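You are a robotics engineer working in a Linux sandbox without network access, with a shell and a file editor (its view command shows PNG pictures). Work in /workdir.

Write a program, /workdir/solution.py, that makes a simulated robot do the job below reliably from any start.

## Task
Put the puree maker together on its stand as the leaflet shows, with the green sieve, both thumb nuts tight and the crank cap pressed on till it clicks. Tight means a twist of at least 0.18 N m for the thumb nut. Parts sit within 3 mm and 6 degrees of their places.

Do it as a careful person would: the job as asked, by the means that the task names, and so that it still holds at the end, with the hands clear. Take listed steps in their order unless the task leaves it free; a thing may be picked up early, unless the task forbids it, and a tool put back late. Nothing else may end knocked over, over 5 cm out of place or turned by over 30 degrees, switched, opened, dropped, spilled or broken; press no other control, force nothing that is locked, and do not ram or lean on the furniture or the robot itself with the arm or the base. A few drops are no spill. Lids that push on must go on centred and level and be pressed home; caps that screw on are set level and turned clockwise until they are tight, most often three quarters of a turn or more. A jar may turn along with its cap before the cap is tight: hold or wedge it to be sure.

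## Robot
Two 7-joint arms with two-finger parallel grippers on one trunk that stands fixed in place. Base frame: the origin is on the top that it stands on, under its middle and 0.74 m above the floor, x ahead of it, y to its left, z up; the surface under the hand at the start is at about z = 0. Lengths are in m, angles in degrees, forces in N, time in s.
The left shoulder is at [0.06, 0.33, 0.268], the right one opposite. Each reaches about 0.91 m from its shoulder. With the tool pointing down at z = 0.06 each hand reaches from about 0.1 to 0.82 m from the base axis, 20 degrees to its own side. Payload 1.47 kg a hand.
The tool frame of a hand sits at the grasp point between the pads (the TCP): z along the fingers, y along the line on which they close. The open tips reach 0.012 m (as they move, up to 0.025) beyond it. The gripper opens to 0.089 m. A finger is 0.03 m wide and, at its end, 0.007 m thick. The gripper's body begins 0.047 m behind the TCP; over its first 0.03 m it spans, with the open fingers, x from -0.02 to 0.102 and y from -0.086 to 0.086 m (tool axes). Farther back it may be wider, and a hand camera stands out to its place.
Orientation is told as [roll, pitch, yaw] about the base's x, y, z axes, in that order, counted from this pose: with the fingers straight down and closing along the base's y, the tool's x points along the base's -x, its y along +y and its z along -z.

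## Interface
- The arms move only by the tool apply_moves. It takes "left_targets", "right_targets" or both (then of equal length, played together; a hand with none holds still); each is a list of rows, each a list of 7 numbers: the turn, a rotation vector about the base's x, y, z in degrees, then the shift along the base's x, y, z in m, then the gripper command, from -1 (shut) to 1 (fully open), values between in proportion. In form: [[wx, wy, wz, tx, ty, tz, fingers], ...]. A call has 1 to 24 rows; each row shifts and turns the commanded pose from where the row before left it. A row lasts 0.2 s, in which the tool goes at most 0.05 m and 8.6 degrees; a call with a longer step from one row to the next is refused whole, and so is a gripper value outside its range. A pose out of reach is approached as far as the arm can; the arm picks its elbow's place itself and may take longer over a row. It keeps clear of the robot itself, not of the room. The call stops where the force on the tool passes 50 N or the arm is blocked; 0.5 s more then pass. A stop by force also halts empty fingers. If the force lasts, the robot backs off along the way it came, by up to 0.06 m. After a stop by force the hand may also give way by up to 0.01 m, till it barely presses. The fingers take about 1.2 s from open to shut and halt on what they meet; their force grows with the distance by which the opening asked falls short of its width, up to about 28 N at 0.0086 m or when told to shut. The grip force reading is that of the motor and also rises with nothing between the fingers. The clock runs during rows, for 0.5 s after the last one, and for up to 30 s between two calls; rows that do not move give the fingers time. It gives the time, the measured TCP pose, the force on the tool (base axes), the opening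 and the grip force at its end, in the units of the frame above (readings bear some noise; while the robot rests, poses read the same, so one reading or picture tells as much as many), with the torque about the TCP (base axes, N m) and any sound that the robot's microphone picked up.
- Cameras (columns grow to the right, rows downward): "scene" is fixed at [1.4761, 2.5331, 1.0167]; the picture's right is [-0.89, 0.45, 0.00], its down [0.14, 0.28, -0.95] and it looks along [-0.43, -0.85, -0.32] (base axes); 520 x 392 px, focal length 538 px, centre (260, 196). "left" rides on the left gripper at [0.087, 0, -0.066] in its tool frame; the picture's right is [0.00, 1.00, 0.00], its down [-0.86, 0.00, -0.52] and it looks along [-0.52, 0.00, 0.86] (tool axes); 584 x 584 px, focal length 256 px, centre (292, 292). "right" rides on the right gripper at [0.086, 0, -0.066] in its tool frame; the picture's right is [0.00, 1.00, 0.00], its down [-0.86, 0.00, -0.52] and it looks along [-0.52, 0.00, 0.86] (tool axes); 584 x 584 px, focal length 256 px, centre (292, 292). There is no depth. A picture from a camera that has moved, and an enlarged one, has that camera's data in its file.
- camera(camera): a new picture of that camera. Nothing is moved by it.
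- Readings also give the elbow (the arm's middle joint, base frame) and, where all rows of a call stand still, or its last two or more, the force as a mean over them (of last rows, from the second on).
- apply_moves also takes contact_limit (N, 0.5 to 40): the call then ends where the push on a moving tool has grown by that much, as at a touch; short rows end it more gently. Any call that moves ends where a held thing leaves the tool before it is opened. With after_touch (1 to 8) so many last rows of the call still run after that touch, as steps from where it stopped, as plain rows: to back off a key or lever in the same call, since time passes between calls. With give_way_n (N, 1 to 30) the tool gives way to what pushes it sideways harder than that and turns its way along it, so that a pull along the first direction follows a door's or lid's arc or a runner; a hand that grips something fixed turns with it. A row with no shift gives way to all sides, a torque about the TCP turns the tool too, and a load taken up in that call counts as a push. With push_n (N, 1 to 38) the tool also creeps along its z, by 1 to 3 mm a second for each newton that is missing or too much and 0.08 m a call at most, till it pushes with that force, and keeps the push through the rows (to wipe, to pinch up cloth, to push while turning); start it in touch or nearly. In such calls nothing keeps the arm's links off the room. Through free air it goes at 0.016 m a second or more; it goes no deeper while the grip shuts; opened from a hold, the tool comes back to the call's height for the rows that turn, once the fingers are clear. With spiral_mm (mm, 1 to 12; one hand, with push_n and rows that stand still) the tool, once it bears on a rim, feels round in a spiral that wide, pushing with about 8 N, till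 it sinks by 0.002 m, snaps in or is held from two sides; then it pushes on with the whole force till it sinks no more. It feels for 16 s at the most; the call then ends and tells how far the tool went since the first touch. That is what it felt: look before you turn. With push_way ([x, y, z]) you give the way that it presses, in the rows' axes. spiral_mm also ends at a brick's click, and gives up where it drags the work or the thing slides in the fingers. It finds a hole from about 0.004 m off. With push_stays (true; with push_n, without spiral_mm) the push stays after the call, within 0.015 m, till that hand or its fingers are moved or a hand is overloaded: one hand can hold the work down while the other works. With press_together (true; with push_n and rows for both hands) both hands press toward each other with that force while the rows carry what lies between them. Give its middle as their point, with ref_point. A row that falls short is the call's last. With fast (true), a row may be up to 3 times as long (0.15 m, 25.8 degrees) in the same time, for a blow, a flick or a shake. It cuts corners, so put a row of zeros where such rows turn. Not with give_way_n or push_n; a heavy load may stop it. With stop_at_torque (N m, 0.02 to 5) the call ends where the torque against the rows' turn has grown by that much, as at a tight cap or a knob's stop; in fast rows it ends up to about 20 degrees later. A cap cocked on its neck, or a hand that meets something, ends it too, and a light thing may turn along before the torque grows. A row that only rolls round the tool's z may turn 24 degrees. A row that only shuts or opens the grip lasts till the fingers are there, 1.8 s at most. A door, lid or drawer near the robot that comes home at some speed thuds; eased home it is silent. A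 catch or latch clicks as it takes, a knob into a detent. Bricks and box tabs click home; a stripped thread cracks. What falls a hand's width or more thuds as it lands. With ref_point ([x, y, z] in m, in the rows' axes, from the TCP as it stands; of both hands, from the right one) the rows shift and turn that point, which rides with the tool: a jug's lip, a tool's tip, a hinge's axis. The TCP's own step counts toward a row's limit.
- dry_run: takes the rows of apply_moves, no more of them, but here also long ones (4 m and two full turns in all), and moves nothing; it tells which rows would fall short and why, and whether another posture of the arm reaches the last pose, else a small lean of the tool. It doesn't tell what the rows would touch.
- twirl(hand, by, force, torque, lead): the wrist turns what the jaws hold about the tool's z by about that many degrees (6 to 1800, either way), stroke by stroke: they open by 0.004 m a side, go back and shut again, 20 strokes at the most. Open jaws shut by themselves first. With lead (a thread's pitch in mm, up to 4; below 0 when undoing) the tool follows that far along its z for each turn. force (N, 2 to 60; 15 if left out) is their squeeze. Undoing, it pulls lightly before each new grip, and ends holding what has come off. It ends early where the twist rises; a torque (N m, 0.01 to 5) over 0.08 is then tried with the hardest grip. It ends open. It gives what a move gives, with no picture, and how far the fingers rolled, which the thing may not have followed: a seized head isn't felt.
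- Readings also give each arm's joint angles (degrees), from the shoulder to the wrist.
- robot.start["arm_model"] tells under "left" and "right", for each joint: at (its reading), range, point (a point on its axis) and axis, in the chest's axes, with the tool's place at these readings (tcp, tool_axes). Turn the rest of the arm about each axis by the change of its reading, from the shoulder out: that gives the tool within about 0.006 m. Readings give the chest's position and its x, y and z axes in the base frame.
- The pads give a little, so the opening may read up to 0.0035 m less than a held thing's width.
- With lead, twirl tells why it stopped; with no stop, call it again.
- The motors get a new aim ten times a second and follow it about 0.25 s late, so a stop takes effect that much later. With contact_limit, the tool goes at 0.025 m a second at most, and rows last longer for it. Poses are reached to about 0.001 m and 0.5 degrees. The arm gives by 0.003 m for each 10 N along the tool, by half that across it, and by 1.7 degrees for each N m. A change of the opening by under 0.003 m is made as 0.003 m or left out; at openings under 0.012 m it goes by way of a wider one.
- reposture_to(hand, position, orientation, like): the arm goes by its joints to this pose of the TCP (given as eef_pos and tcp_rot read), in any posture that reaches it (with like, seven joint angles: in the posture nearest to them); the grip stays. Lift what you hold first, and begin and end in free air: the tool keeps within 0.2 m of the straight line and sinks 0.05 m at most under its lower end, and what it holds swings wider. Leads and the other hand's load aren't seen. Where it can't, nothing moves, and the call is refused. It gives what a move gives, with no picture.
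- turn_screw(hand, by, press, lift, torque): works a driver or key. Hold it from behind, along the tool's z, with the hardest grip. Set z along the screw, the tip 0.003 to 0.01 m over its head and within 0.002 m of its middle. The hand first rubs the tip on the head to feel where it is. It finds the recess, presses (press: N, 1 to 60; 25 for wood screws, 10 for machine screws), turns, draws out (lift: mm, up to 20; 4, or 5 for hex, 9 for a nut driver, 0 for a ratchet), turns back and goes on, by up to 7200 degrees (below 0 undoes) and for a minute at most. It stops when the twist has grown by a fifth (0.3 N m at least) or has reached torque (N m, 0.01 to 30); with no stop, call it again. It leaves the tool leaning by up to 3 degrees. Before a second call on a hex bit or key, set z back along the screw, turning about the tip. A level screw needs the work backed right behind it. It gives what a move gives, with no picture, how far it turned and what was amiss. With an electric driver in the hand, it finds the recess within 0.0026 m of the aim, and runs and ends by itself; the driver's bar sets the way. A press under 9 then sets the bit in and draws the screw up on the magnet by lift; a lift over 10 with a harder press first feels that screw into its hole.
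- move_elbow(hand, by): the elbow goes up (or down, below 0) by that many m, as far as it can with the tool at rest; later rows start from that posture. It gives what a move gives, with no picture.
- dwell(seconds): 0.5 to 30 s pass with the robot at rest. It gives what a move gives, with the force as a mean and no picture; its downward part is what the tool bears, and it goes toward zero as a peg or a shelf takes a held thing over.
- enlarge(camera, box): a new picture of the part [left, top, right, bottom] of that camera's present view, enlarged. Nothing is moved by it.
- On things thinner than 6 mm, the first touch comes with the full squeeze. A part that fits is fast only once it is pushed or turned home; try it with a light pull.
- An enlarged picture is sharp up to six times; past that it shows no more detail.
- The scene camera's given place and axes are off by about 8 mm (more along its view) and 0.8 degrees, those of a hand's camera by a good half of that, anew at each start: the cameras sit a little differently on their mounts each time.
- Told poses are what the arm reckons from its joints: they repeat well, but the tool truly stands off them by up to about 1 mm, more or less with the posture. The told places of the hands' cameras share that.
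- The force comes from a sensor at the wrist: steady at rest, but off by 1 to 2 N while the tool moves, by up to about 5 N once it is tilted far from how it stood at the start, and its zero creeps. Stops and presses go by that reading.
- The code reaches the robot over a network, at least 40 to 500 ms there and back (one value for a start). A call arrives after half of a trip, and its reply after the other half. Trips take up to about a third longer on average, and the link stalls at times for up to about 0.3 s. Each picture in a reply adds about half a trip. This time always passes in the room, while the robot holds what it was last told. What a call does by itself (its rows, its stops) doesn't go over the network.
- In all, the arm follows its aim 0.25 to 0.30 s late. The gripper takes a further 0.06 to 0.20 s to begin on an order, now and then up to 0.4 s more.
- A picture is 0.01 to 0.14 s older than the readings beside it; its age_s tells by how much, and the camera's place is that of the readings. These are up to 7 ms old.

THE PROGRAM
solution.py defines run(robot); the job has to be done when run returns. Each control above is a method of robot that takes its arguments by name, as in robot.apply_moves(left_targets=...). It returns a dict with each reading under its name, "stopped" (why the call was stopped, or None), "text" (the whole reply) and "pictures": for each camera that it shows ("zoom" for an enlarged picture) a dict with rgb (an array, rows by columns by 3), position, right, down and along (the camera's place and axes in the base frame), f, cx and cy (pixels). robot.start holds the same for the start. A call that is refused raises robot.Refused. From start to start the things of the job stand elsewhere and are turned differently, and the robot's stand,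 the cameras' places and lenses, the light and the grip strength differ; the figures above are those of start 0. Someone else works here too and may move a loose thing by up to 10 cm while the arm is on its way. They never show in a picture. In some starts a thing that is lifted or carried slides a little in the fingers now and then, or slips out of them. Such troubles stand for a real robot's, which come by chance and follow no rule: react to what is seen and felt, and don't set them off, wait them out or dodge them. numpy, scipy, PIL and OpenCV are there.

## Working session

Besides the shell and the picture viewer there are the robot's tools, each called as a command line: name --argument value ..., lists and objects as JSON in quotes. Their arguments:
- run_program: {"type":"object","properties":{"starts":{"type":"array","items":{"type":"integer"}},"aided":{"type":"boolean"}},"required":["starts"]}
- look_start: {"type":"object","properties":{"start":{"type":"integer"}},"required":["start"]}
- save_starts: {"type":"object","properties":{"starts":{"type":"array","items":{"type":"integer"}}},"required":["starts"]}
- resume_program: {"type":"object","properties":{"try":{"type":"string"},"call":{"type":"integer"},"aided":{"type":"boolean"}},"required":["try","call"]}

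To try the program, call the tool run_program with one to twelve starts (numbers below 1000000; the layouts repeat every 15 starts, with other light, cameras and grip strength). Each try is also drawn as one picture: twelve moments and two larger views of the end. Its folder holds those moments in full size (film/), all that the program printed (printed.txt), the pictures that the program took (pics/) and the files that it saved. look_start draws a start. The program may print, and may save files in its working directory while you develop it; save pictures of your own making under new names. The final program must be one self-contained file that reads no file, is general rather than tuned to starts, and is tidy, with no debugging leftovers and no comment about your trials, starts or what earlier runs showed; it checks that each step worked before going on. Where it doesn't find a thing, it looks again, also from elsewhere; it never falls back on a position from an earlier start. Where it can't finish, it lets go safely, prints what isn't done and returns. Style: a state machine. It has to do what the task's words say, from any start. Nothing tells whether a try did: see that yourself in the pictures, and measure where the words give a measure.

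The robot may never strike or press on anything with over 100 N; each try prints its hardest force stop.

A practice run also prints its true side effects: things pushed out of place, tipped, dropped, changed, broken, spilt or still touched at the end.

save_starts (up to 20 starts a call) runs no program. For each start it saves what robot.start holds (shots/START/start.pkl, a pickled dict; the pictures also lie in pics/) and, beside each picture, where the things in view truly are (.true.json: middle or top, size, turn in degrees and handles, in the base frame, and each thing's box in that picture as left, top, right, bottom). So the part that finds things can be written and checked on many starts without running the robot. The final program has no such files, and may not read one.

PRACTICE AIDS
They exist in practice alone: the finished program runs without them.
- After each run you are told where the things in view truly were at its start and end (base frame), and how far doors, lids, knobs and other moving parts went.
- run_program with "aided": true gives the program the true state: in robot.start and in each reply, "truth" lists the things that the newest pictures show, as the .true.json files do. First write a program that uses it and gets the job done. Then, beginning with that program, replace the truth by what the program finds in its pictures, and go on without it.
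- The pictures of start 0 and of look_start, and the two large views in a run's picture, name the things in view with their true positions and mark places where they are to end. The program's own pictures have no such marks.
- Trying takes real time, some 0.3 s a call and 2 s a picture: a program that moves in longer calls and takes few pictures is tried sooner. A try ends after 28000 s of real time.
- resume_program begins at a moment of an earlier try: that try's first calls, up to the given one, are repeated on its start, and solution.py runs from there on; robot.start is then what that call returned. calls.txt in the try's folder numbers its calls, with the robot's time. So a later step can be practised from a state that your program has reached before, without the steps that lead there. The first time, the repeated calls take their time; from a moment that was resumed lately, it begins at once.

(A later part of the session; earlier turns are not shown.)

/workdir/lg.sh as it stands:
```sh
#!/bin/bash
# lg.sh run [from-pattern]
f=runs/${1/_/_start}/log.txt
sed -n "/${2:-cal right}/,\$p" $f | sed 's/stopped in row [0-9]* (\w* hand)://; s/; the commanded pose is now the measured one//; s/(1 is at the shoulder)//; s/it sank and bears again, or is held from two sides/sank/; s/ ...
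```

```bash
cd /workdir && cat src/a_base.py src/b_kin.py src/f_hand.py
```

```text
"""Assemble the puree maker on its stand, in the order of the leaflet.

The hand cameras find the parts by colour and shape and measure them by fitting outline models.
Each camera is calibrated on the stand before its hand is used.  A state machine (class Job)
fetches one part after the other, seats it by sight and feel, and checks it before going on.
Lengths are in metres, angles in radians unless a name says otherwise.
"""
from copy import copy
from dataclasses import dataclass, field, replace
from functools import cached_property, lru_cache
from itertools import chain, product

import cv2
import numpy as np
from scipy.spatial import Delaunay, cKDTree
from scipy.spatial.transform import Rotation

rad, deg = np.radians, np.degrees
UP = np.array([0.0, 0.0, 1.0])
TOOL_DOWN = np.diag([-1.0, 1.0, -1.0])


# ---------------------------------------------------------------- geometry

def norm(v):
    return np.sqrt(np.einsum("...i,...i", v, v))


def unit(v):
    return v / np.maximum(norm(v), 1e-12)[..., None]


def wrap(angle, period=2 * np.pi):
    return (angle + period / 2) % period - period / 2


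def turn(axis, angle):
    """Rotation matrices about coordinate axis 0, 1 or 2, for one angle or an array of them."""
    angle = np.asarray(angle, float)
    i, j = (axis + 1) % 3, (axis + 2) % 3
    m = np.zeros(angle.shape + (3, 3))
    m[..., axis, axis] = 1
    m[..., i, i] = m[..., j, j] = np.cos(angle)
    m[..., j, i] = np.sin(angle)
    m[..., i, j] = -m[..., j, i]
    return m


def rotvec(matrix):
    return Rotation.from_matrix(matrix).as_rotvec()


def rotmat(vector):
    return cv2.Rodrigues(np.asarray(vector, float))[0]


class Pose:
    """A rigid transform: position p and rotation R."""

    def __init__(self, p=(0, 0, 0), R=None):
        self.p = np.array(p, float)
        self.R = np.eye(3) if R is None else np.array(R, float)

    @staticmethod
    def level(x, y, z=0.0, yaw=0.0):
        return Pose((x, y, z), turn(2, yaw))

    def __matmul__(self, other):
        return Pose(self(other.p), self.R @ other.R)

    def __call__(self, points):
        return np.asarray(points) @ self.R.T + self.p

    def inverse(self):
        return Pose(-self.p @ self.R, self.R.T)

    def shifted(self, by):
        return Pose(self.p + by, self.R)

    def at_height(self, z):
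        return Pose((self.p[0], self.p[1], z), self.R)

    def toward(self, other, share):
        return Pose(self.p + share * (other.p - self.p), rotmat(share * rotvec(other.R @ self.R.T)) @ self.R)

    @property
    def yaw(self):
        return np.arctan2(self.R[1, 0] - self.R[0, 1], self.R[0, 0] + self.R[1, 1])

    @property
    def tilt(self):
        return np.arccos(np.clip(self.R[2, 2], -1, 1))


def tool_at(position, yaw):
    """The tool pointing down, its camera looking in the direction yaw."""
    return Pose(position, turn(2, yaw) @ TOOL_DOWN)


# ---------------------------------------------------------------- kinematics

HAND_CORNERS = np.array([(0, 0.05, 0.025), (0, -0.05, 0.025), (0.103, 0, -0.053), (-0.056, 0, -0.078),
                         (0, 0.09, -0.04), (0, -0.09, -0.04)])


class Arm:
    """Forward and closed-form inverse kinematics, with all joints counted about +z or +y."""

    def __init__(self, model, chest):
        points, axes = np.array(model["point"]), unit(np.array(model["axis"]))
        tcp, frame = np.array(model["tcp"]), np.array(model["tool_axes"]).T
        for i, reading in enumerate(rad(model["at"])):
            back = rotmat(-reading * axes[i])
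            points[i + 1:] = (points[i + 1:] - points[i]) @ back.T + points[i]
            axes[i + 1:] = axes[i + 1:] @ back.T
            tcp, frame = back @ (tcp - points[i]) + points[i], back @ frame
        self.sign = np.sign(axes.sum(1))
        self.low, self.high = np.sort(rad(model["range"]) * self.sign[:, None]).T
        self.shoulder = points[0] + chest
        self.upper, self.fore, self.hand = (
            link * (1, 0, 1) for link in (points[3] - points[0], points[4] - points[3], tcp - points[4]))
        self.flange = np.round(frame)

    def forward(self, q):
        """Elbow, wrist and TCP positions and the tool's rotation."""
        q = np.asarray(q)
        m = turn(2, q[..., 0]) @ turn(1, q[..., 1]) @ turn(2, q[..., 2])
        elbow = self.shoulder + m @ self.upper
        m = m @ turn(1, q[..., 3])
        wrist = elbow + m @ self.fore
        m = m @ turn(2, q[..., 4]) @ turn(1, q[..., 5])
        return elbow, wrist, wrist + m @ self.hand, m @ turn(2, q[..., 6]) @ self.flange

    def tool(self, q):
        return Pose(*self.forward(q)[2:])

    def lowest(self, q):
        """The height of the lowest point of wrist and hand, over all the given postures."""
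        _, wrist, tcp, frame = self.forward(q)
        hand = tcp[..., 2, None] + frame[..., 2, :] @ HAND_CORNERS.T
        return min(hand.min(), wrist[..., 2].min() - 0.06)

    def limbs(self, q):
        """Spheres (x, y, z, radius) along the arm, from its foot to the gripper's body."""
        elbow, wrist, tcp, frame = self.forward(q)
        joints = [self.shoulder * (1, 1, 0), self.shoulder, elbow, wrist, tcp - 0.25 * frame[:, 2],
                  tcp - 0.11 * frame[:, 2]]
        return np.concatenate([np.c_[np.linspace(a, b, n), np.full(n, r)] for a, b, n, r in zip(
            joints, joints[1:], (7, 7, 8, 2, 4), (0.065, 0.065, 0.055, 0.05, 0.05))])

    def postures(self, pose):
        """The joint angles that reach a pose, sampled over the last joint's range."""
        q7 = rad(np.arange(-170, 171, 5.0))
        m6 = pose.R @ self.flange.T @ turn(2, -q7)
        wrist, hinge = pose.p - self.shoulder - m6 @ self.hand, m6[..., 1]
        a, b = norm(self.upper), norm(self.fore)
        bend = (norm(wrist) ** 2 - a * a - b * b) / (2 * a * b)
        q4 = (np.arccos(bend.clip(-1, 1)) + np.arctan2(self.upper[0], self.upper[2])
              - np.arctan2(self.fore[0], self.fore[2]))
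        elbow = turn(1, q4)
        line, forearm = unit(self.upper + elbow @ self.fore), elbow[..., 2]
        along = (line * forearm).sum(1)
        across = forearm - along[:, None] * line
        local = np.stack([line, unit(across), np.cross(line, unit(across))], -2)
        wrist = unit(wrist)
        lean = (wrist * hinge).sum(1)
        side = hinge - lean[:, None] * wrist
        swivel = -along * lean / np.maximum(norm(across) * norm(side), 1e-9)
        possible = (abs(bend) < 1) & (abs(swivel) < 1)
        rest = np.sqrt((1 - swivel ** 2).clip(0))[:, None] * np.cross(wrist, unit(side))
        found = []
        for branch in (1, -1):
            out = swivel[:, None] * unit(side) + branch * rest
            m3 = np.stack([wrist, out, np.cross(wrist, out)], -1) @ local
            n = np.swapaxes(m3 @ elbow, 1, 2) @ m6
            q5, q6 = np.arctan2(-n[:, 0, 1], n[:, 1, 1]), np.arctan2(-n[:, 2, 0], n[:, 2, 2])
            for s in (1, -1):
                q = np.c_[np.arctan2(s * m3[:, 1, 2], s * m3[:, 0, 2]), s * np.arccos(m3[:, 2, 2].clip(-1, 1)),
                          np.arctan2(s * m3[:, 2, 1], -s * m3[:, 2, 0]), q4, q5, q6, q7]
                found.append(q[possible & ((q > self.low) & (q < self.high)).all(1)])
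        return np.concatenate(found)

    def strain(self, q):
        """A cost that grows near the joints' ends, with a stretched arm and with the elbow's swivel."""
        room = np.minimum(q - self.low, self.high - q)
        near_end = (np.maximum(0, 1 - room / rad([25, 35, 25, 14, 12, 15, 35])) ** 2).sum(-1)
        stretched = np.maximum(0, 1 - (q[..., 3] - rad(22)) / rad(35)) ** 2
        swivel = np.sin(q[..., 4]) ** 2 + 0.3 * q[..., 2] ** 2
        return 4 * near_end + 4 * stretched + swivel


# ---------------------------------------------------------------- the hands

FULL_OPENING = 0.089
CEILING = 0.305  # Nothing on the table stands nearly as high.
SIDES = {"left": 1, "right": -1}
# Parked, each hand is out at its side and the shoulder's housing points to the back.
PARKED = {"left": rad([-70, 0, 160, 85, 0, 95, 0]), "right": rad([-90, 0, 0, 85, 0, 95, 0])}


class Hand:
    """One arm with its gripper and camera, its latest readings and sound, and the postures that did not work out."""

    def __init__(self, robot, side, team):
        self.robot, self.side, self.team = robot, side, team
        self.arm = Arm(robot.start["arm_model"][side], robot.start["chest position"])
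        self.mount, self.gain, self.stand = Pose(), np.ones(3, np.float32), None
        self.shunned, self.sound = [], None
        self.read(robot.start)
        self.grip = min(1.0, 2 * self.width / FULL_OPENING - 1)
        self.first_picture = robot.start["pictures"][side]
        self.lens = self.pose.inverse() @ told_pose(self.first_picture)

    def read(self, reply):
        side = self.side
        turned = Rotation.from_euler("xyz", reply[side + "_tcp_rot"], degrees=True)
        self.pose = Pose(reply[side + "_eef_pos"], turned.as_matrix() @ TOOL_DOWN)
        self.q = rad(reply[side + "_joint angles"]) * self.arm.sign
        self.force, self.width = np.array(reply[side + "_contact_force"]), reply[side + "_width"]
        self.reply, self.sound = reply, reply.get("heard") or self.sound

    def call(self, control, **arguments):
        """Run a control of the robot; True unless it was stopped."""
        self.read(getattr(self.robot, control)(**arguments))
        return not self.reply["stopped"]

    def rows(self, path, step):
        rows, here = [], self.pose
        for goal in path:
            shift, spin = goal.p - here.p, deg(rotvec(goal.R @ here.R.T))
            count = int(max(1, np.ceil(norm(shift) / step), np.ceil(norm(spin) / 8)))
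            rows += [np.r_[spin / count, shift / count, self.grip].tolist()] * count
            here = goal
        return rows

    def play(self, rows, **options):
        return all(self.call("apply_moves", **{self.side + "_targets": rows[i:i + 24]}, **options)
                   for i in range(0, len(rows), 24))

    def move(self, *path, step=0.04, **options):
        """Follow a path of poses; True if the hand got to its end."""
        return self.play(self.rows(path, step), **options) and self.near(path[-1], 0.004, 2.5)

    def stay(self, count=1, **options):
        return self.play([[0, 0, 0, 0, 0, 0, self.grip]] * count, **options)

    def can_follow(self, *path):
        rows = [[*deg(rotvec(b.R @ a.R.T)).tolist(), *(b.p - a.p).tolist(), self.grip]
                for a, b in zip((self.pose, *path), path)]
        try:
            return "fall short" not in self.robot.dry_run(**{self.side + "_targets": rows})["text"]
        except self.robot.Refused:
            return False

    def touch(self, goal, gently=False):
        """Go slowly toward a pose; True if something was met on the way."""
        step, force = (0.002, 3) if gently else (0.04, 5)
        return not self.play(self.rows([goal], step), contact_limit=force)

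    def near(self, goal, distance, angle):
        return norm(goal.p - self.pose.p) < distance and norm(rotvec(goal.R @ self.pose.R.T)) < rad(angle)

    def set_opening(self, width):
        self.grip = float(np.clip(2 * width / FULL_OPENING - 1, -1, 1))
        self.stay()

    def reposture(self, q):
        """Go by the joints to a posture, by way of upright ones if the hand would dip; False if that fails.

        The arm may not take a posture exactly as asked, so the way is chosen anew at every stop.
        """
        def upright(q):
            return np.array([q[0], 0, q[2], rad(85), 0, rad(95), q[6]])

        def lowest(vias):
            stops = [self.q, *vias, q]
            return min(level, *(self.arm.lowest(np.linspace(a, b, 25)) for a, b in zip(stops, stops[1:])))

        level = min(CEILING, self.arm.lowest(np.array([self.q, q])))
        for _ in range(5):
            vias = max([], [upright(q)], [upright(self.q)], [upright(self.q), upright(q)], key=lowest)
            note("  reposture", self.side, len(vias), lowest(vias), deg(self.q).round(), deg(q).round()) if lowest(vias) < CEILING or _ > 2 else None
            if lowest(vias) < level - 0.015 or not self.swing_to([*vias, q][0]):
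                return False
            if not vias:
                return True
        return False

    def swing_to(self, q):
        """Turn the joints evenly to a posture, in legs that keep the tool near a straight line."""
        track = self.arm.forward(np.linspace(self.q, q, 25))[2]
        legs = int(np.ceil(np.sqrt(norm(track - np.linspace(track[0], track[-1], 25)).max() / 0.1)))
        for via in np.linspace(self.q, q, legs + 1)[1:]:
            path = [self.arm.tool(joints) for joints in np.linspace(self.q, via, 9)[1:]]
            angles = Rotation.from_matrix(path[-1].R @ TOOL_DOWN).as_euler("xyz", degrees=True)
            try:
                done = self.call("reposture_to", hand=self.side, position=path[-1].p.tolist(),
                                 orientation=angles.tolist(), like=deg(via * self.arm.sign).tolist())
            except self.robot.Refused:
                done = self.can_follow(*path) and self.move(*path)
                note("  BY ROWS", done, deg(self.q - via).round())
            if not done:
                return False
        return True

    def balance(self, views):
        """Set the camera's colour gain by the wood of the table."""
        table = np.stack(np.meshgrid(np.arange(0.1, 0.5, 0.01), np.arange(-0.4, 0.4, 0.01), 0), -1).reshape(1, -1, 3)
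        rgb = np.concatenate([view.sample(view.raw, view.project(table))[0] for view in views])
        self.gain = WOOD / np.median(rgb[(rgb[:, 0] > 1.08 * rgb[:, 1]) & (rgb[:, 1] > 1.08 * rgb[:, 2])], 0)

    def frame(self, points, margin):
        """The square part of the camera's picture that shows the points."""
        picture = self.first_picture
        local = (self.pose @ self.lens @ self.mount).inverse()(points)
        scale, size = picture["f"] / np.maximum(local[:, 2:], 0.02), len(picture["rgb"])
        pixels = (picture["cx"], picture["cy"]) + scale * local[:, :2]
        low, high = (pixels - scale * margin).min(0).clip(0, size), (pixels + scale * margin).max(0).clip(0, size)
        width = int(np.clip((high - low).max(), size / 6 + 1, size))
        left, top = np.clip((low + high - width) / 2, 0, size - width).astype(int).tolist()
        return [left, top, left + width, top + width]

    def look(self, points=None, margin=0.008):
        """A view of the hand's camera, enlarged on the points if some are given."""
        if points is None:
            picture = self.robot.camera(camera=self.side)["pictures"][self.side]
        else:
            picture = self.robot.enlarge(camera=self.side, box=self.frame(points, margin))["pictures"]["zoom"]
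        self.pose = told_pose(picture) @ self.lens.inverse()
        return View(picture, self, np.concatenate([hand.arm.limbs(hand.q) for hand in self.team]))
```

```bash
cd /workdir && cat src/g_plan.py
```

```text
# ---------------------------------------------------------------- planning

ALOFT, HOVER, LIFT, BACK_OFF = 0.36, 0.09, 0.03, 0.06
HARD = 25  # A plan that costs more is a last resort.
ROUND = tuple(range(0, 360, 15))
LIKENESS = (1, 1, 1, 1, 1, 1, 0.3)  # How much each joint counts when postures are compared.
BULK = np.array([[(0.03, -0.016, 0), (0.103, 0.016, -0.053)],
                 [(-0.056, -0.045, 0), (0.0, 0.045, -0.078)],
                 [(-0.05, -0.055, 0), (0.05, 0.055, -0.15)]])


@dataclass
class Grasp:
    """The tool's pose in a part's frame, the width that the fingers read there, and a cost.

    A rough grasp is taken without measuring, and only serves to lay the part down again.
    """
    tool: Pose
    width: float
    cost: float
    rough: bool = False

    @property
    def opening(self):
        return min(self.width + 0.018, FULL_OPENING)


def rim_grasps(radius, z, slope, ways, leans=(0,)):
    """Grasps on a sloping wall, with the fingertips at that radius and height."""
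    wall = Pose((radius, 0, z), turn(1, rad(slope)))
    return [Grasp(Pose(R=turn(2, rad(way))) @ wall @ Pose(R=turn(0, rad(lean)))
                  @ tool_at(tip_depth(0.005) * UP, rad(side)), 0.005, abs(lean) / 10)
            for way in ways for side in (90, -90) for lean in leans]


def pinch_grasps(width, z, yaws, offsets=(0,), leans=(0,)):
    """Grasps from above with the fingertips at height z, leaning about the closing line."""
    return [Grasp(Pose((x, 0, z + 0.015 * abs(np.sin(rad(lean)))), turn(2, rad(yaw)) @ turn(1, rad(lean)))
                  @ tool_at(tip_depth(width) * UP, 0), width, abs(lean) / 10)
            for yaw in yaws for x in offsets for lean in leans]


def fallen_grasps(rest, waist):
    """Grasps that close along the line about which a part has tipped over, the pads just clear of the table.

    They lean so that they still reach down when the part is turned back.
    """
    x, z, width = waist
    grip = rest.pose((x, 0, z))
    for lean, yaw in rad([(30, 180), (45, 180), (60, 0)]):
        aside = min(0, (grip[2] - 0.0015 - 0.005 * np.cos(lean)) / np.sin(lean) - 0.015)
        tool = Pose(grip, turn(1, lean)) @ tool_at((aside, 0, tip_depth(width) - 0.005), yaw)
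        yield Grasp(rest.pose.inverse() @ tool, width, 0, rough=True)


def any_grasps(thing):
    """Grasps from all sides on any narrow bit of a part, however it lies."""
    skin, tip = thing.skin, tip_depth(0.02) * UP
    middle = Pose((skin.min(0) + skin.max(0)) * (0.5, 0.5, 0) + max(0, skin[:, 2].min() - PLATE_TOP) * UP)
    for z in np.arange(0.002, skin[:, 2].max() - middle.p[2] - 0.006, PLATE_TOP / 2):
        for grasp in pinch_grasps(0.02, z, ROUND, np.arange(-0.042, 0.043, 0.007), range(-60, 31, 15)):
            tool = middle @ grasp.tool
            x, y, depth = (tool.inverse()(skin) - tip).T
            between, beside = y[(abs(x) < 0.011) & (depth < -0.005)], y[(abs(x) < 0.02) & (depth < 0.003)]
            bite = len(between) / len(skin)
            if bite > 0.07 and np.ptp(beside) < min(np.ptp(between) + 0.004, 0.034):
                tool, width = tool @ Pose((0, (beside.min() + beside.max()) / 2, 0)), np.ptp(beside)
                if clearance(tool, width + 0.018, skin) > 0.004:
                    yield Grasp(thing.pose.inverse() @ tool, width, grasp.cost + 6 * ramp(bite, 0.2, 0.07), rough=True)


@dataclass
class Step:
    """How one part is taken and where it belongs.

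    x, z and yaws (degrees) give its place on the stand.  It can first touch at the height `entry`
    above that place, and slides down by itself to the height `rest`.
    The spare grasps only serve to take it out of a tight spot; a step without yaws does only that.
    If it has fallen over it is taken by its waist (x, z and width) and turned back by so many degrees at a time.
    """
    name: str
    x: float
    z: float
    yaws: tuple
    entry: float
    rest: float
    grasps: list
    spare: list
    waist: tuple
    back: float = 90

    def places(self, stand):
        return [stand @ Pose.level(self.x, 0, self.z, yaw) for yaw in rad(self.yaws)]


LEANS = (-24, -13, 13, 24)
ANY_LEAN = (0, *LEANS)
FLATS = np.arange(16) * 22.5
BETWEEN_EARS, BESIDE_EARS = (75, 90, 105, 255, 270, 285), (45, 60, 120, 135, 225, 240, 300, 315)
STEPS = [
    Step("bowl", 0, 0.012, ROUND, 0.008, 0,
         rim_grasps(0.0458, 0.034, 9, ROUND), rim_grasps(0.0458, 0.034, 9, ROUND, (-18, 18)), (0, 0.006, 0.076), 125),
    Step("hopper", 0, 0.0675, (0, 180), 0.032, 0,
         rim_grasps(0.053, 0.0345, 29, BETWEEN_EARS), rim_grasps(0.053, 0.0345, 29, BESIDE_EARS),
         (-POST, 0.047, 0.026), 120),
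    Step("green sieve", 0, 0.0705, ROUND, 0.014, 0,
         pinch_grasps(0.013, 0.005, ROUND, leans=ANY_LEAN), [], (0, 0, 0.082), 105),
    Step("paddle", 0, 0.0735, (0, 120, 240), 0.016, 0,
         pinch_grasps(0.011, 0.036, ROUND, leans=ANY_LEAN), [], (0, 0.058, 0.011)),
    Step("bridge bar", 0, 0.1175, (0, 180), 0.045, 0,
         pinch_grasps(0.016, 0.0015, (0, 180), (-0.031, 0.031)),
         pinch_grasps(0.016, 0.0015, (0, 180), (-0.031, 0.031), LEANS)
         + pinch_grasps(0.016, 0.0015, (0, 180), (-0.055, 0.055), ANY_LEAN), (-0.037, 0.0035, 0.016), 120),
    *(Step(which + " thumb nut", x, 0.1255, ROUND, 0.018, 0.0075,
           pinch_grasps(0.0275, 0.004, FLATS), pinch_grasps(0.0275, 0.004, FLATS, leans=LEANS), (0, 0.009, 0.0275))
      for which, x in zip(("first", "second"), ENDS)),
    Step("crank", 0, 0.1375, (-60,), 0.025, 0,
         pinch_grasps(0.0245, 0.002, (0, 180)),
         pinch_grasps(0.0245, 0.002, (0, 180), leans=LEANS) + pinch_grasps(0.02, 0.018, ROUND, (0.052,), ANY_LEAN),
         (0.052, 0.031, 0.02)),
    Step("crank cap", 0, 0.1495, ROUND, 0.013, 0.005,
         pinch_grasps(0.023, 0.004, ROUND), pinch_grasps(0.023, 0.004, ROUND, leans=LEANS), (0, 0.009, 0.023))]


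def hand_boxes(width):
    """The hand and all that lies behind it, as boxes in the tool frame."""
    boxes = np.concatenate([gripper_boxes(width), BULK])
    boxes[:, 0, 2] = -0.3
    return boxes


def clearance(tool, width, points):
    """The least distance from the hand to points it could touch."""
    boxes = hand_boxes(width)
    lowest = tool(boxes[0, 1] * (CUBE * (2, 2, 0) - (1, 1, -1)))[:, 2].min()
    points = points[(points[:, 2] > lowest - 0.001) & (norm(points[:, :2] - tool.p[:2]) < 0.25)]
    local = tool.inverse()(points).T
    x, y, z = (np.maximum(0, np.maximum(low[:, None] - along, along - high[:, None]))
               for along, low, high in zip(local, boxes[:, 0].T, boxes[:, 1].T))
    return np.sqrt((x * x + y * y + z * z).min(initial=0.01))


def crowding(tool, width, points):
    """A cost for little room round the hand, infinite where it would not fit."""
    room = clearance(tool, width, points)
    return np.inf if room < 0.003 else 16 * max(0, 1 - room / 0.018) ** 3


def hidden(thing, eye, points):
    """The share of a thing that others, given by points on them, hide from an eye."""
    targets = thing.cloud[::len(thing.cloud) // 10, None]
    points = points[(points[:, 2] > 0.03) & (norm(points[:, :2] - thing.middle[:2]) < 0.15)]
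    offsets, rays = points - targets, unit(eye - targets)
    along = (offsets * rays).sum(2, keepdims=True).clip(0.01)
    return np.mean((norm(offsets - along * rays) < 0.006).any(1))


def posture_for(hand, pose, like=None):
    """The best joint angles for a pose and their cost; near the given ones, if any."""
    arm = hand.arm
    q = arm.postures(pose)
    q = q[abs(q[:, 4]) < rad(100)]
    if not len(q):
        return None, np.inf
    elbow, wrist = arm.forward(q)[:2]
    cost = arm.strain(q) + 30 * np.maximum(0, 0.33 - elbow[:, 2])
    limbs = np.r_[np.linspace(elbow, wrist, 6), np.linspace(wrist, pose((0, 0, -0.25)), 3)][..., :2]
    for column, radius in (((0, 0), 0.08), (arm.shoulder[:2] * (1, -1), 0.13)):
        cost += 10 * np.maximum(0, 1 - (norm(limbs - column).min(0) - radius) / 0.05) ** 2
    wrist_line = pose(np.linspace(-0.06, -0.3, 9)[:, None] * UP)
    cost += 10 * ramp(norm(wrist_line - arm.shoulder * (1, -1, 1)).min(), 0.195, 0.17) ** 2
    if like is not None:
        cost += (np.maximum(0, abs(q - like) - rad([15, 60, 15, 70, 30, 60, 20])) ** 2).sum(1) * 4
    return q[cost.argmin()], cost.min()


def aloft(hand, pose):
    """A pose high above the given one, drawn in or out to where the arm is at ease."""
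    out = (pose.p - hand.arm.shoulder) * (1, 1, 0)
    return pose.shifted(unit(out) * min(0, 0.6 - norm(out))).at_height(ALOFT)


def backed(tool, distance):
    return tool.shifted(-distance * tool.R[:, 2])


@dataclass
class Plan:
    """A hand, its grasp, the part's goal (aside, or on the stand), and the postures on the way."""
    cost: float
    hand: Hand
    grasp: Grasp
    goal: Pose
    aside: bool
    pick: np.ndarray
    place: np.ndarray
    stage: np.ndarray = None


class Planner:
    """Finds the best way to bring a part to its place, or else a step nearer to it."""

    def __init__(self, step, scene, hands):
        self.step, self.scene, self.hands, self.thing = step, scene, hands, scene[step.name]
        self.points, self.known = scene.obstacles(but=self.thing), {}
        self.tree = cKDTree(self.points)

    def best(self):
        """The best plan, or None; the more roundabout kinds are only tried where there is no easy one."""
        step, skin = self.step, self.thing.skin
        if self.thing.askew:
            grasps = [replace(grasp, rough=True) for grasp in step.grasps + step.spare]
            direct = [*self.settings_aside(grasps), *(self.rightings() if self.thing.rest.tip > 70 else ())]
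            easy, roundabout = 12 if skin[:, 2].min() > 2 * PLATE_TOP else HARD, self.shiftings()
        elif np.mean(skin[:, 2] < self.scene.floor(skin) - 0.003) > 0.07 and (plan := self.first_of(self.shiftings())):
            return plan  # It lies half on the stand's plate.
        elif self.thing.rest.tip:
            direct, easy, roundabout = list(self.rightings()), 7, self.shiftings()
        else:
            direct = [plan for hand in self.hands for plan in self.plans(
                hand, step.grasps, [(place, 0) for place in step.places(hand.stand)], False)]
            easy, roundabout = 7, self.settings_aside(step.grasps + step.spare)
        return self.first_of(plan for plan in direct if plan.cost < easy) or self.first_of(chain(direct, roundabout))

    def first_of(self, plans):
        """The cheapest of the plans whose grasp can be reached from high above."""
        for plan in sorted(plans, key=lambda plan: plan.cost):
            hover = backed(self.thing.pose @ plan.grasp.tool, HOVER)
            stage = aloft(plan.hand, hover)
            plan.stage, cost = posture_for(plan.hand, stage, plan.pick)
            if cost < 20 and all(clearance(hover.toward(stage, share), plan.grasp.opening, self.points) > 0.003
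                                 for share in np.linspace(0, 1, 8)):
                return plan
        return None

    def fouls(self, tool, grasp):
        """Whether the hand would sink into the floor, or close on another thing as well."""
        corners = tool(np.concatenate([low + CUBE * (high - low) for low, high in hand_boxes(grasp.opening)]))
        return (corners[:, 2] < self.scene.floor(corners) - 0.001).any() or clearance(tool, 0, self.points) < 0.001

    def rate(self, hand, part, grasp, rise):
        """The posture for a grasp on the part in some pose, and its cost."""
        tool = part @ grasp.tool
        key = (hand.side, *np.round(tool.p, 3), *np.round(tool.R, 2).ravel())
            room = np.inf if grasp.rough and self.fouls(tool, grasp) else crowding(tool, grasp.opening, self.points)
            q, cost = posture_for(hand, tool) if room < np.inf else (None, np.inf)
            if q is not None:
                cost += room + posture_for(hand, backed(tool, HOVER).shifted(rise * UP), q)[1] / 2
                cost += sum(5 * ramp(deg(abs(q - other) * LIKENESS).max(), 40, 10) for other in hand.shunned)
                if grasp.rough:
                    forearm = hand.arm.limbs(q)[13:-3]
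                    gap = (self.tree.query(forearm[:, :3])[0] - forearm[:, 3]).min()
                    cost += 10 * ramp(gap, 0.07, 0.045) if gap > 0.045 else np.inf
            self.known[key] = q, cost

    def picks(self, hand, grasps):
        for grasp in grasps:
            q, cost = self.rate(hand, self.thing.pose, grasp, 0.08)
            if cost < np.inf:
                eye = backed(self.thing.pose @ grasp.tool, HOVER)(hand.lens.p)
                yield cost + grasp.cost + 12 * hidden(self.thing, eye, self.points), q, grasp

    def plans(self, hand, grasps, goals, aside=True):
        """Plans with the best of the grasps, for goals given with the cost of what is left to do from there."""
        for pick_cost, pick, grasp in sorted(self.picks(hand, grasps), key=lambda item: item[0])[:8 if aside else 40]:
            for goal, cost in goals:
                place, place_cost = self.rate(hand, goal, grasp, 0)
                if cost + place_cost < np.inf:
                    cost += pick_cost + place_cost + 0.15 * abs(place - pick).sum()
                    yield Plan(cost, hand, grasp, goal, aside, pick, place)

    def settings_aside(self, grasps):
        """Plans that stand the part in the open."""
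        spots = [(spot, 5) for spot in self.scene.free_spots(self.thing, 6)]
        for hand in self.hands:
            yield from self.plans(hand, grasps, spots)

    def open_ground(self, back):
        """Free places for the part, turned back by so many degrees, and the cost of righting it from there."""
        rest, waist = self.thing.rest, self.step.waist
        after = self.thing.shape.rest(rest.tip - back, rest.roll)
        then = list(product(self.hands, fallen_grasps(after, waist))) if after.tip > 70 else ()
        goals = [spot @ after.pose for spot in self.scene.free_spots(self.thing, 12)]
        return [(goal, min((6 + self.rate(hand, goal, grasp, 0.08)[1] for hand, grasp in then), default=0)
                 + 6 * (after.tip == 180)) for goal in goals]

    def rightings(self):
        """Plans that turn a fallen part back, onto its side or so far that it drops upright."""
        rest, goals = self.thing.rest, self.open_ground(self.step.back)
        rolls = self.thing.shape.twins if rest.tip == 180 else [Pose()]
        for hand, grasp, roll in product(self.hands, fallen_grasps(rest, self.step.waist), rolls):
            if not self.thing.askew or clearance(self.thing.pose @ grasp.tool, grasp.opening, self.thing.skin) > 0.002:
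                drops = [(goal.shifted(0.015 * UP) @ roll.inverse(), cost) for goal, cost in goals]
                yield from self.plans(hand, [replace(grasp, tool=roll @ grasp.tool)], drops)

    def shiftings(self):
        """Plans that take the part anyhow and lay it in the open as it lies."""
        grasps, goals = list(any_grasps(self.thing)), self.open_ground(0)
        for hand in self.hands:
            yield from self.plans(hand, grasps, goals)


def early_steps(scene, hands):
    """Steps that set aside the parts which, even if a little nearer to the stand, would get hard to take."""
    def cost(step, scene):
        plan = Planner(step, scene, hands).best()
        return plan.cost if plan else 100

    later, steps = copy(scene), []
    later.things = [copy(thing) for thing in scene.things]
    for step in STEPS:
        aside, thing = replace(step, yaws=()), later[step.name]
        if thing.pose:
            thing.pose = thing.pose.shifted(0.008 * unit(scene.stand.pose.p - thing.pose.p))
            if (delayed := cost(step, later)) > 9 and cost(aside, scene) < delayed - 1.5:
                steps.append(aside)
        thing.pose = step.places(scene.stand.pose)[0]
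    return steps


def carry_paths(plan, start, end, held, shape, points):
    """Ways for the tool from above start to above end that keep hand and part clear, low ones first."""
    shares, levels = np.linspace(0, 1, 49), np.arange(LIFT, 0.33, 0.02)
    _, _, swept, frames = plan.hand.arm.forward(plan.pick + shares[:, None] * (plan.place - plan.pick))
    swing = np.unwrap([Pose(R=frame @ frames[0].T).yaw for frame in frames])[-1]
    swing += wrap(Pose(R=end.R @ start.R.T).yaw - swing)
    line = start.p + shares[:, None] * (end.p - start.p)
    bow = swept - swept[0] - shares[:, None] * (swept[-1] - swept[0])
    under = start.p[2] - (start @ held).p[2]
    trees = [cKDTree(points[points[:, 2] > level - 0.02, :2]) for level in levels]

    def least_height(tool):
        margin = min(0.02, *(0.008 + 0.3 * norm((tool.p - other.p)[:2]) for other in (start, end)))
        part = (tool @ held)(shape.cloud)[:, :2]
        return next((z for z, tree in zip(levels + under, trees) if tree.query(part)[0].min() > margin
                     and clearance(tool.at_height(z), plan.grasp.width, points) > margin), ALOFT)

    ways = []
    for way, turns in product((line + bow, line), (shares, ramp(shares, 0.4, 1), ramp(shares, 0, 0.6))):
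        tools = [Pose(p, turn(2, swing * share) @ start.R) for p, share in zip(way, turns)]
        need = np.array([least_height(tool) for tool in tools])
        need[[0, -1]] = np.maximum(need[[0, -1]], (start.p[2], end.p[2]))
        need = np.array([need[max(i - 4, 0):i + 5].max() for i in range(0, len(tools), 4)])
        ways.append((np.minimum(np.maximum.accumulate(need), np.maximum.accumulate(need[::-1])[::-1]), tools[::4]))
    ways.sort(key=lambda way: round(way[0].mean() + way[0].max(), 2))
    for floor, (heights, tools) in product((0, 0.14, 0.24), ways):
        yield [tool.at_height(max(z, floor)) for tool, z in zip(tools, heights)]


def viewpoints(thing, scene, hands):
    """Hands and postures for a slanting look at a thing from up to three sides."""
    points, choices = scene.obstacles(but=thing), []
    for hand, way, spin in product(hands, rad(ROUND[::2]), rad([0, -40, 40])):
        tool = tool_at((*thing.middle[:2] - 0.14 * np.array([np.cos(way), np.sin(way)]), ALOFT), way + spin)
        q, cost = posture_for(hand, tool)
        if cost < 10:
            choices.append((cost + abs(spin) + 30 * hidden(thing, tool(hand.lens.p), points), way, hand, q))
    choices.sort(key=lambda choice: choice[0])
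    chosen = []
    for apart, (cost, way, hand, q) in product(rad([80, 50]), choices):
        if len(chosen) < 3 and cost < choices[0][0] + 12 and all(abs(wrap(way - other[0])) > apart for other in chosen):
            chosen.append((way, hand, q))
    return sorted(((hand, q) for _, hand, q in chosen), key=lambda choice: choice[0].side)
```

```bash
cd /workdir && ./lg.sh 032_158 "SECOND" 230 | head -90; cat t_drop3.py; cat t_dev.py
```

```text
1294s c566 v122 SECOND THUMB NUT left cost 0.26  0 [-49 4 14 152 -3 24 -75] [-66 -21 -3 151 -1 50 -75] ()
1297s c570 v123   hover [-0.37 0.56] 1.5 0.92
1302s c573 v124   down [0.39 0.29] 0.13 0.96
1304s c576 v125   held 0.0268 1.00 [0.12 -0.24 0.34] [-0.03 -0.12 -0.41] 4
1309s c578 v125   carried True 0.0300 [6 -4 -5 -5 -3 9 3]
1309s c579 v126   held 0.0268 0.82 [-0.05 -0.25 0.03] [0.30 -0.24 4.0] 4
1312s c581 v126 DROPPED second thumb nut low at [0.09 0.00 0.15]
1312s c581 v126   touch [0.41 -0.01 20.1] [-0.10 0.10 0.50]
1312s c581 v126   LOST [0.18 0.0194 0.18] 0.0473
1319s c585 v126   RETAKE [0.06 0.08 0.46] 0.0271
1320s c586 v126    * apply_moves  the force on the tool passed its limit at 50 N (the readings are from after the stop); the commanded pose is n {}
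1320s c586 v126   put back
1320s c587 v127   TRUTH (([-0.09 -0.00 0.13], 0), ([0.08 0.00 0.14], 0))
1320s c587 v127   held 0.0268 0.99 [1.8 -0.34 1.2] [0.01 0.81 0.39] 4
1322s c589 v127    * apply_moves  the force on the tool passed its limit at 50 N (the readings are from after the stop); the commanded pose is n {}
1322s c589 v127   carried False 0.17 [-10 -26 -23 -2 -2 29 2]
1322s c589 v127   put back
1334s c597 v127 end
_rng=np.random.default_rng(int(_os.getpid())+7); _done=set(); _pend=[None]; _watch=[0]
_names=[s.name for s in STEPS]
_which=set(_rng.choice(_names[:4],2,replace=False))|set(_rng.choice(_names[4:7],1))|{'crank'}|set(['crank cap'][:int(_rng.uniform()<.7)])
NM={'green sieve':'fine sieve','first thumb nut':'thumb nut','second thumb nut':'thumb nut','bowl':'puree bowl','hopper':'puree hopper','paddle':'puree paddle','crank':'puree crank'}
_carry=Job.carry
def _carry2(j):
    if j.step.name in _which and j.step.name not in _done and not j.plan.aside:
        _done.add(j.step.name); u=_rng.uniform()
        _pend[0]=(0.03,_rng.uniform(.15,.95)) if u<.88 else (0.03,1) if u<.94 else (0.02,1)
    return _carry(j)
Job.carry=_carry2
_move=Hand.move
def _move2(h,*path,step=0.04,**k):
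    if not(_pend[0] and step==_pend[0][0]): return _move(h,*path,step=step,**k)
    f=_pend[0][1]; _pend[0]=None; j=_JOB[0]; rows=h.rows(path,step); n=int(f*len(rows))
    h.grip=float(2*(h.width+.02)/FULL_OPENING-1)
    tail=[r[:6]+[h.grip] for r in (rows[n:]+[[0]*7]*3)[:3]]
    h.play(rows[:n]+tail); h.stay(3); _watch[0]=6
    note('DROPPED',j.step.name,'low' if step==.02 else f,'at',h.stand.inverse()((h.pose@j.held).p)); return False
Hand.move=_move2
_lk=Hand.look
def _lk2(h,*a,**k):
    v=_lk(h,*a,**k); j=_JOB[0]
    if _watch[0]:
        T=[t for t in j.robot.truth or [] if t['name']==NM.get(j.step.name,j.step.name)]; _watch[0]-=1
        if T: _watch[0]=0; note('  TRUTH',[(h.stand.inverse()(t['centre']),t['tilt']) for t in T])
    return v
Hand.look=_lk2
_ex=Job.examine
def _ex2(j):
    _watch[0]=3; return _ex(j)
Job.examine=_ex2
import pickle as _pk, os as _os
_LOG=open('log.txt','w'); _N=[0]; _JOB=[None]; _T=[0]
def _fmt(a):
    if isinstance(a,np.ndarray): return '['+' '.join(_fmt(x) for x in a.ravel().tolist())+']'
    if isinstance(a,(float,np.floating)): return f'{a:.4f}' if 0<abs(a)<0.1 and abs(a*1e4-round(a*1e4))<1e-6 else f'{a:.1f}' if abs(a)>1 else f'{a:.2f}'
    if isinstance(a,(list,tuple)): return '('+', '.join(_fmt(x) for x in a)+')'
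    return str(a)
def note(*a):
    a=['touched' if isinstance(x,str) and 'as much as was asked' in x else x for x in a]
    print(f'{_T[0]:.0f}s c{_C[0]} v{_N[0]}',*[_fmt(x) for x in a],file=_LOG,flush=True)
_C=[0]
class _Proxy:
    def __init__(s,r): s._r=r; s.start=r.start; s.Refused=r.Refused; s.truth=None
    def __getattr__(s,n):
        f=getattr(s._r,n)
        def g(**k):
            _C[0]+=1
            try: r=f(**k)
            except s.Refused as e: note('REFUSED',n,str(e)[:200]); raise
            if 't' in r: _T[0]=r['t']
            if 'truth' in r: s.truth=r['truth']
            if r.get('pictures'): s.pic=next(iter(r['pictures'].values()))
            extra={k:v for k,v in r.items() if not k.startswith(('left_','right_','chest','stopped')) and 'joints allow' not in k and 'stops so far' not in k and 'hardest press' not in k and 'times; it' not in k and k not in('t','text','stopped','pictures','truth','taken')}
            if n not in('dry_run',) and (extra or (r.get('stopped') and 'as much as was asked' not in r['stopped'])): note('   *',n,(r.get('stopped') or '')[:140],str(extra)[:260])
            if n=='dry_run' and 'short' in r['text']: note('   * dry',r['text'][:160])
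            return r
        return g
_look=Hand.look
def _look2(self,points=None,margin=0.008):
    v=_look(self,points,margin); _N[0]+=1; j=_JOB[0]
    _os.makedirs('v',exist_ok=True); pic=dict(self.robot.pic); cv2.imwrite(f'v/{_N[0]:03d}.png',pic.pop('rgb')[...,::-1])
    P=lambda p:None if p is None else (p.p,p.R)
    import sys; fn=[sys._getframe(i).f_code.co_name for i in(1,2)]
    _pk.dump(dict(pic=pic,side=self.side,tool=P(self.pose),width=self.width,limbs=v.limbs,mount=P(self.mount),gain=self.gain,stand=P(self.stand),truth=self.robot.truth,fn=fn,
        step=j.todo[0].name if j.todo else None,held=P(j.held),things={t.name:(P(t.pose),0) for t in j.scene.things},leaflet=P(j.scene.leaflet),goal=P(j.plan.goal) if j.plan else None),open(f'v/{_N[0]:03d}.pkl','wb'))
    return v
Hand.look=_look2
def run(robot):
    _JOB[0]=Job(_Proxy(robot))
    _JOB[0].run(); note('end')
```

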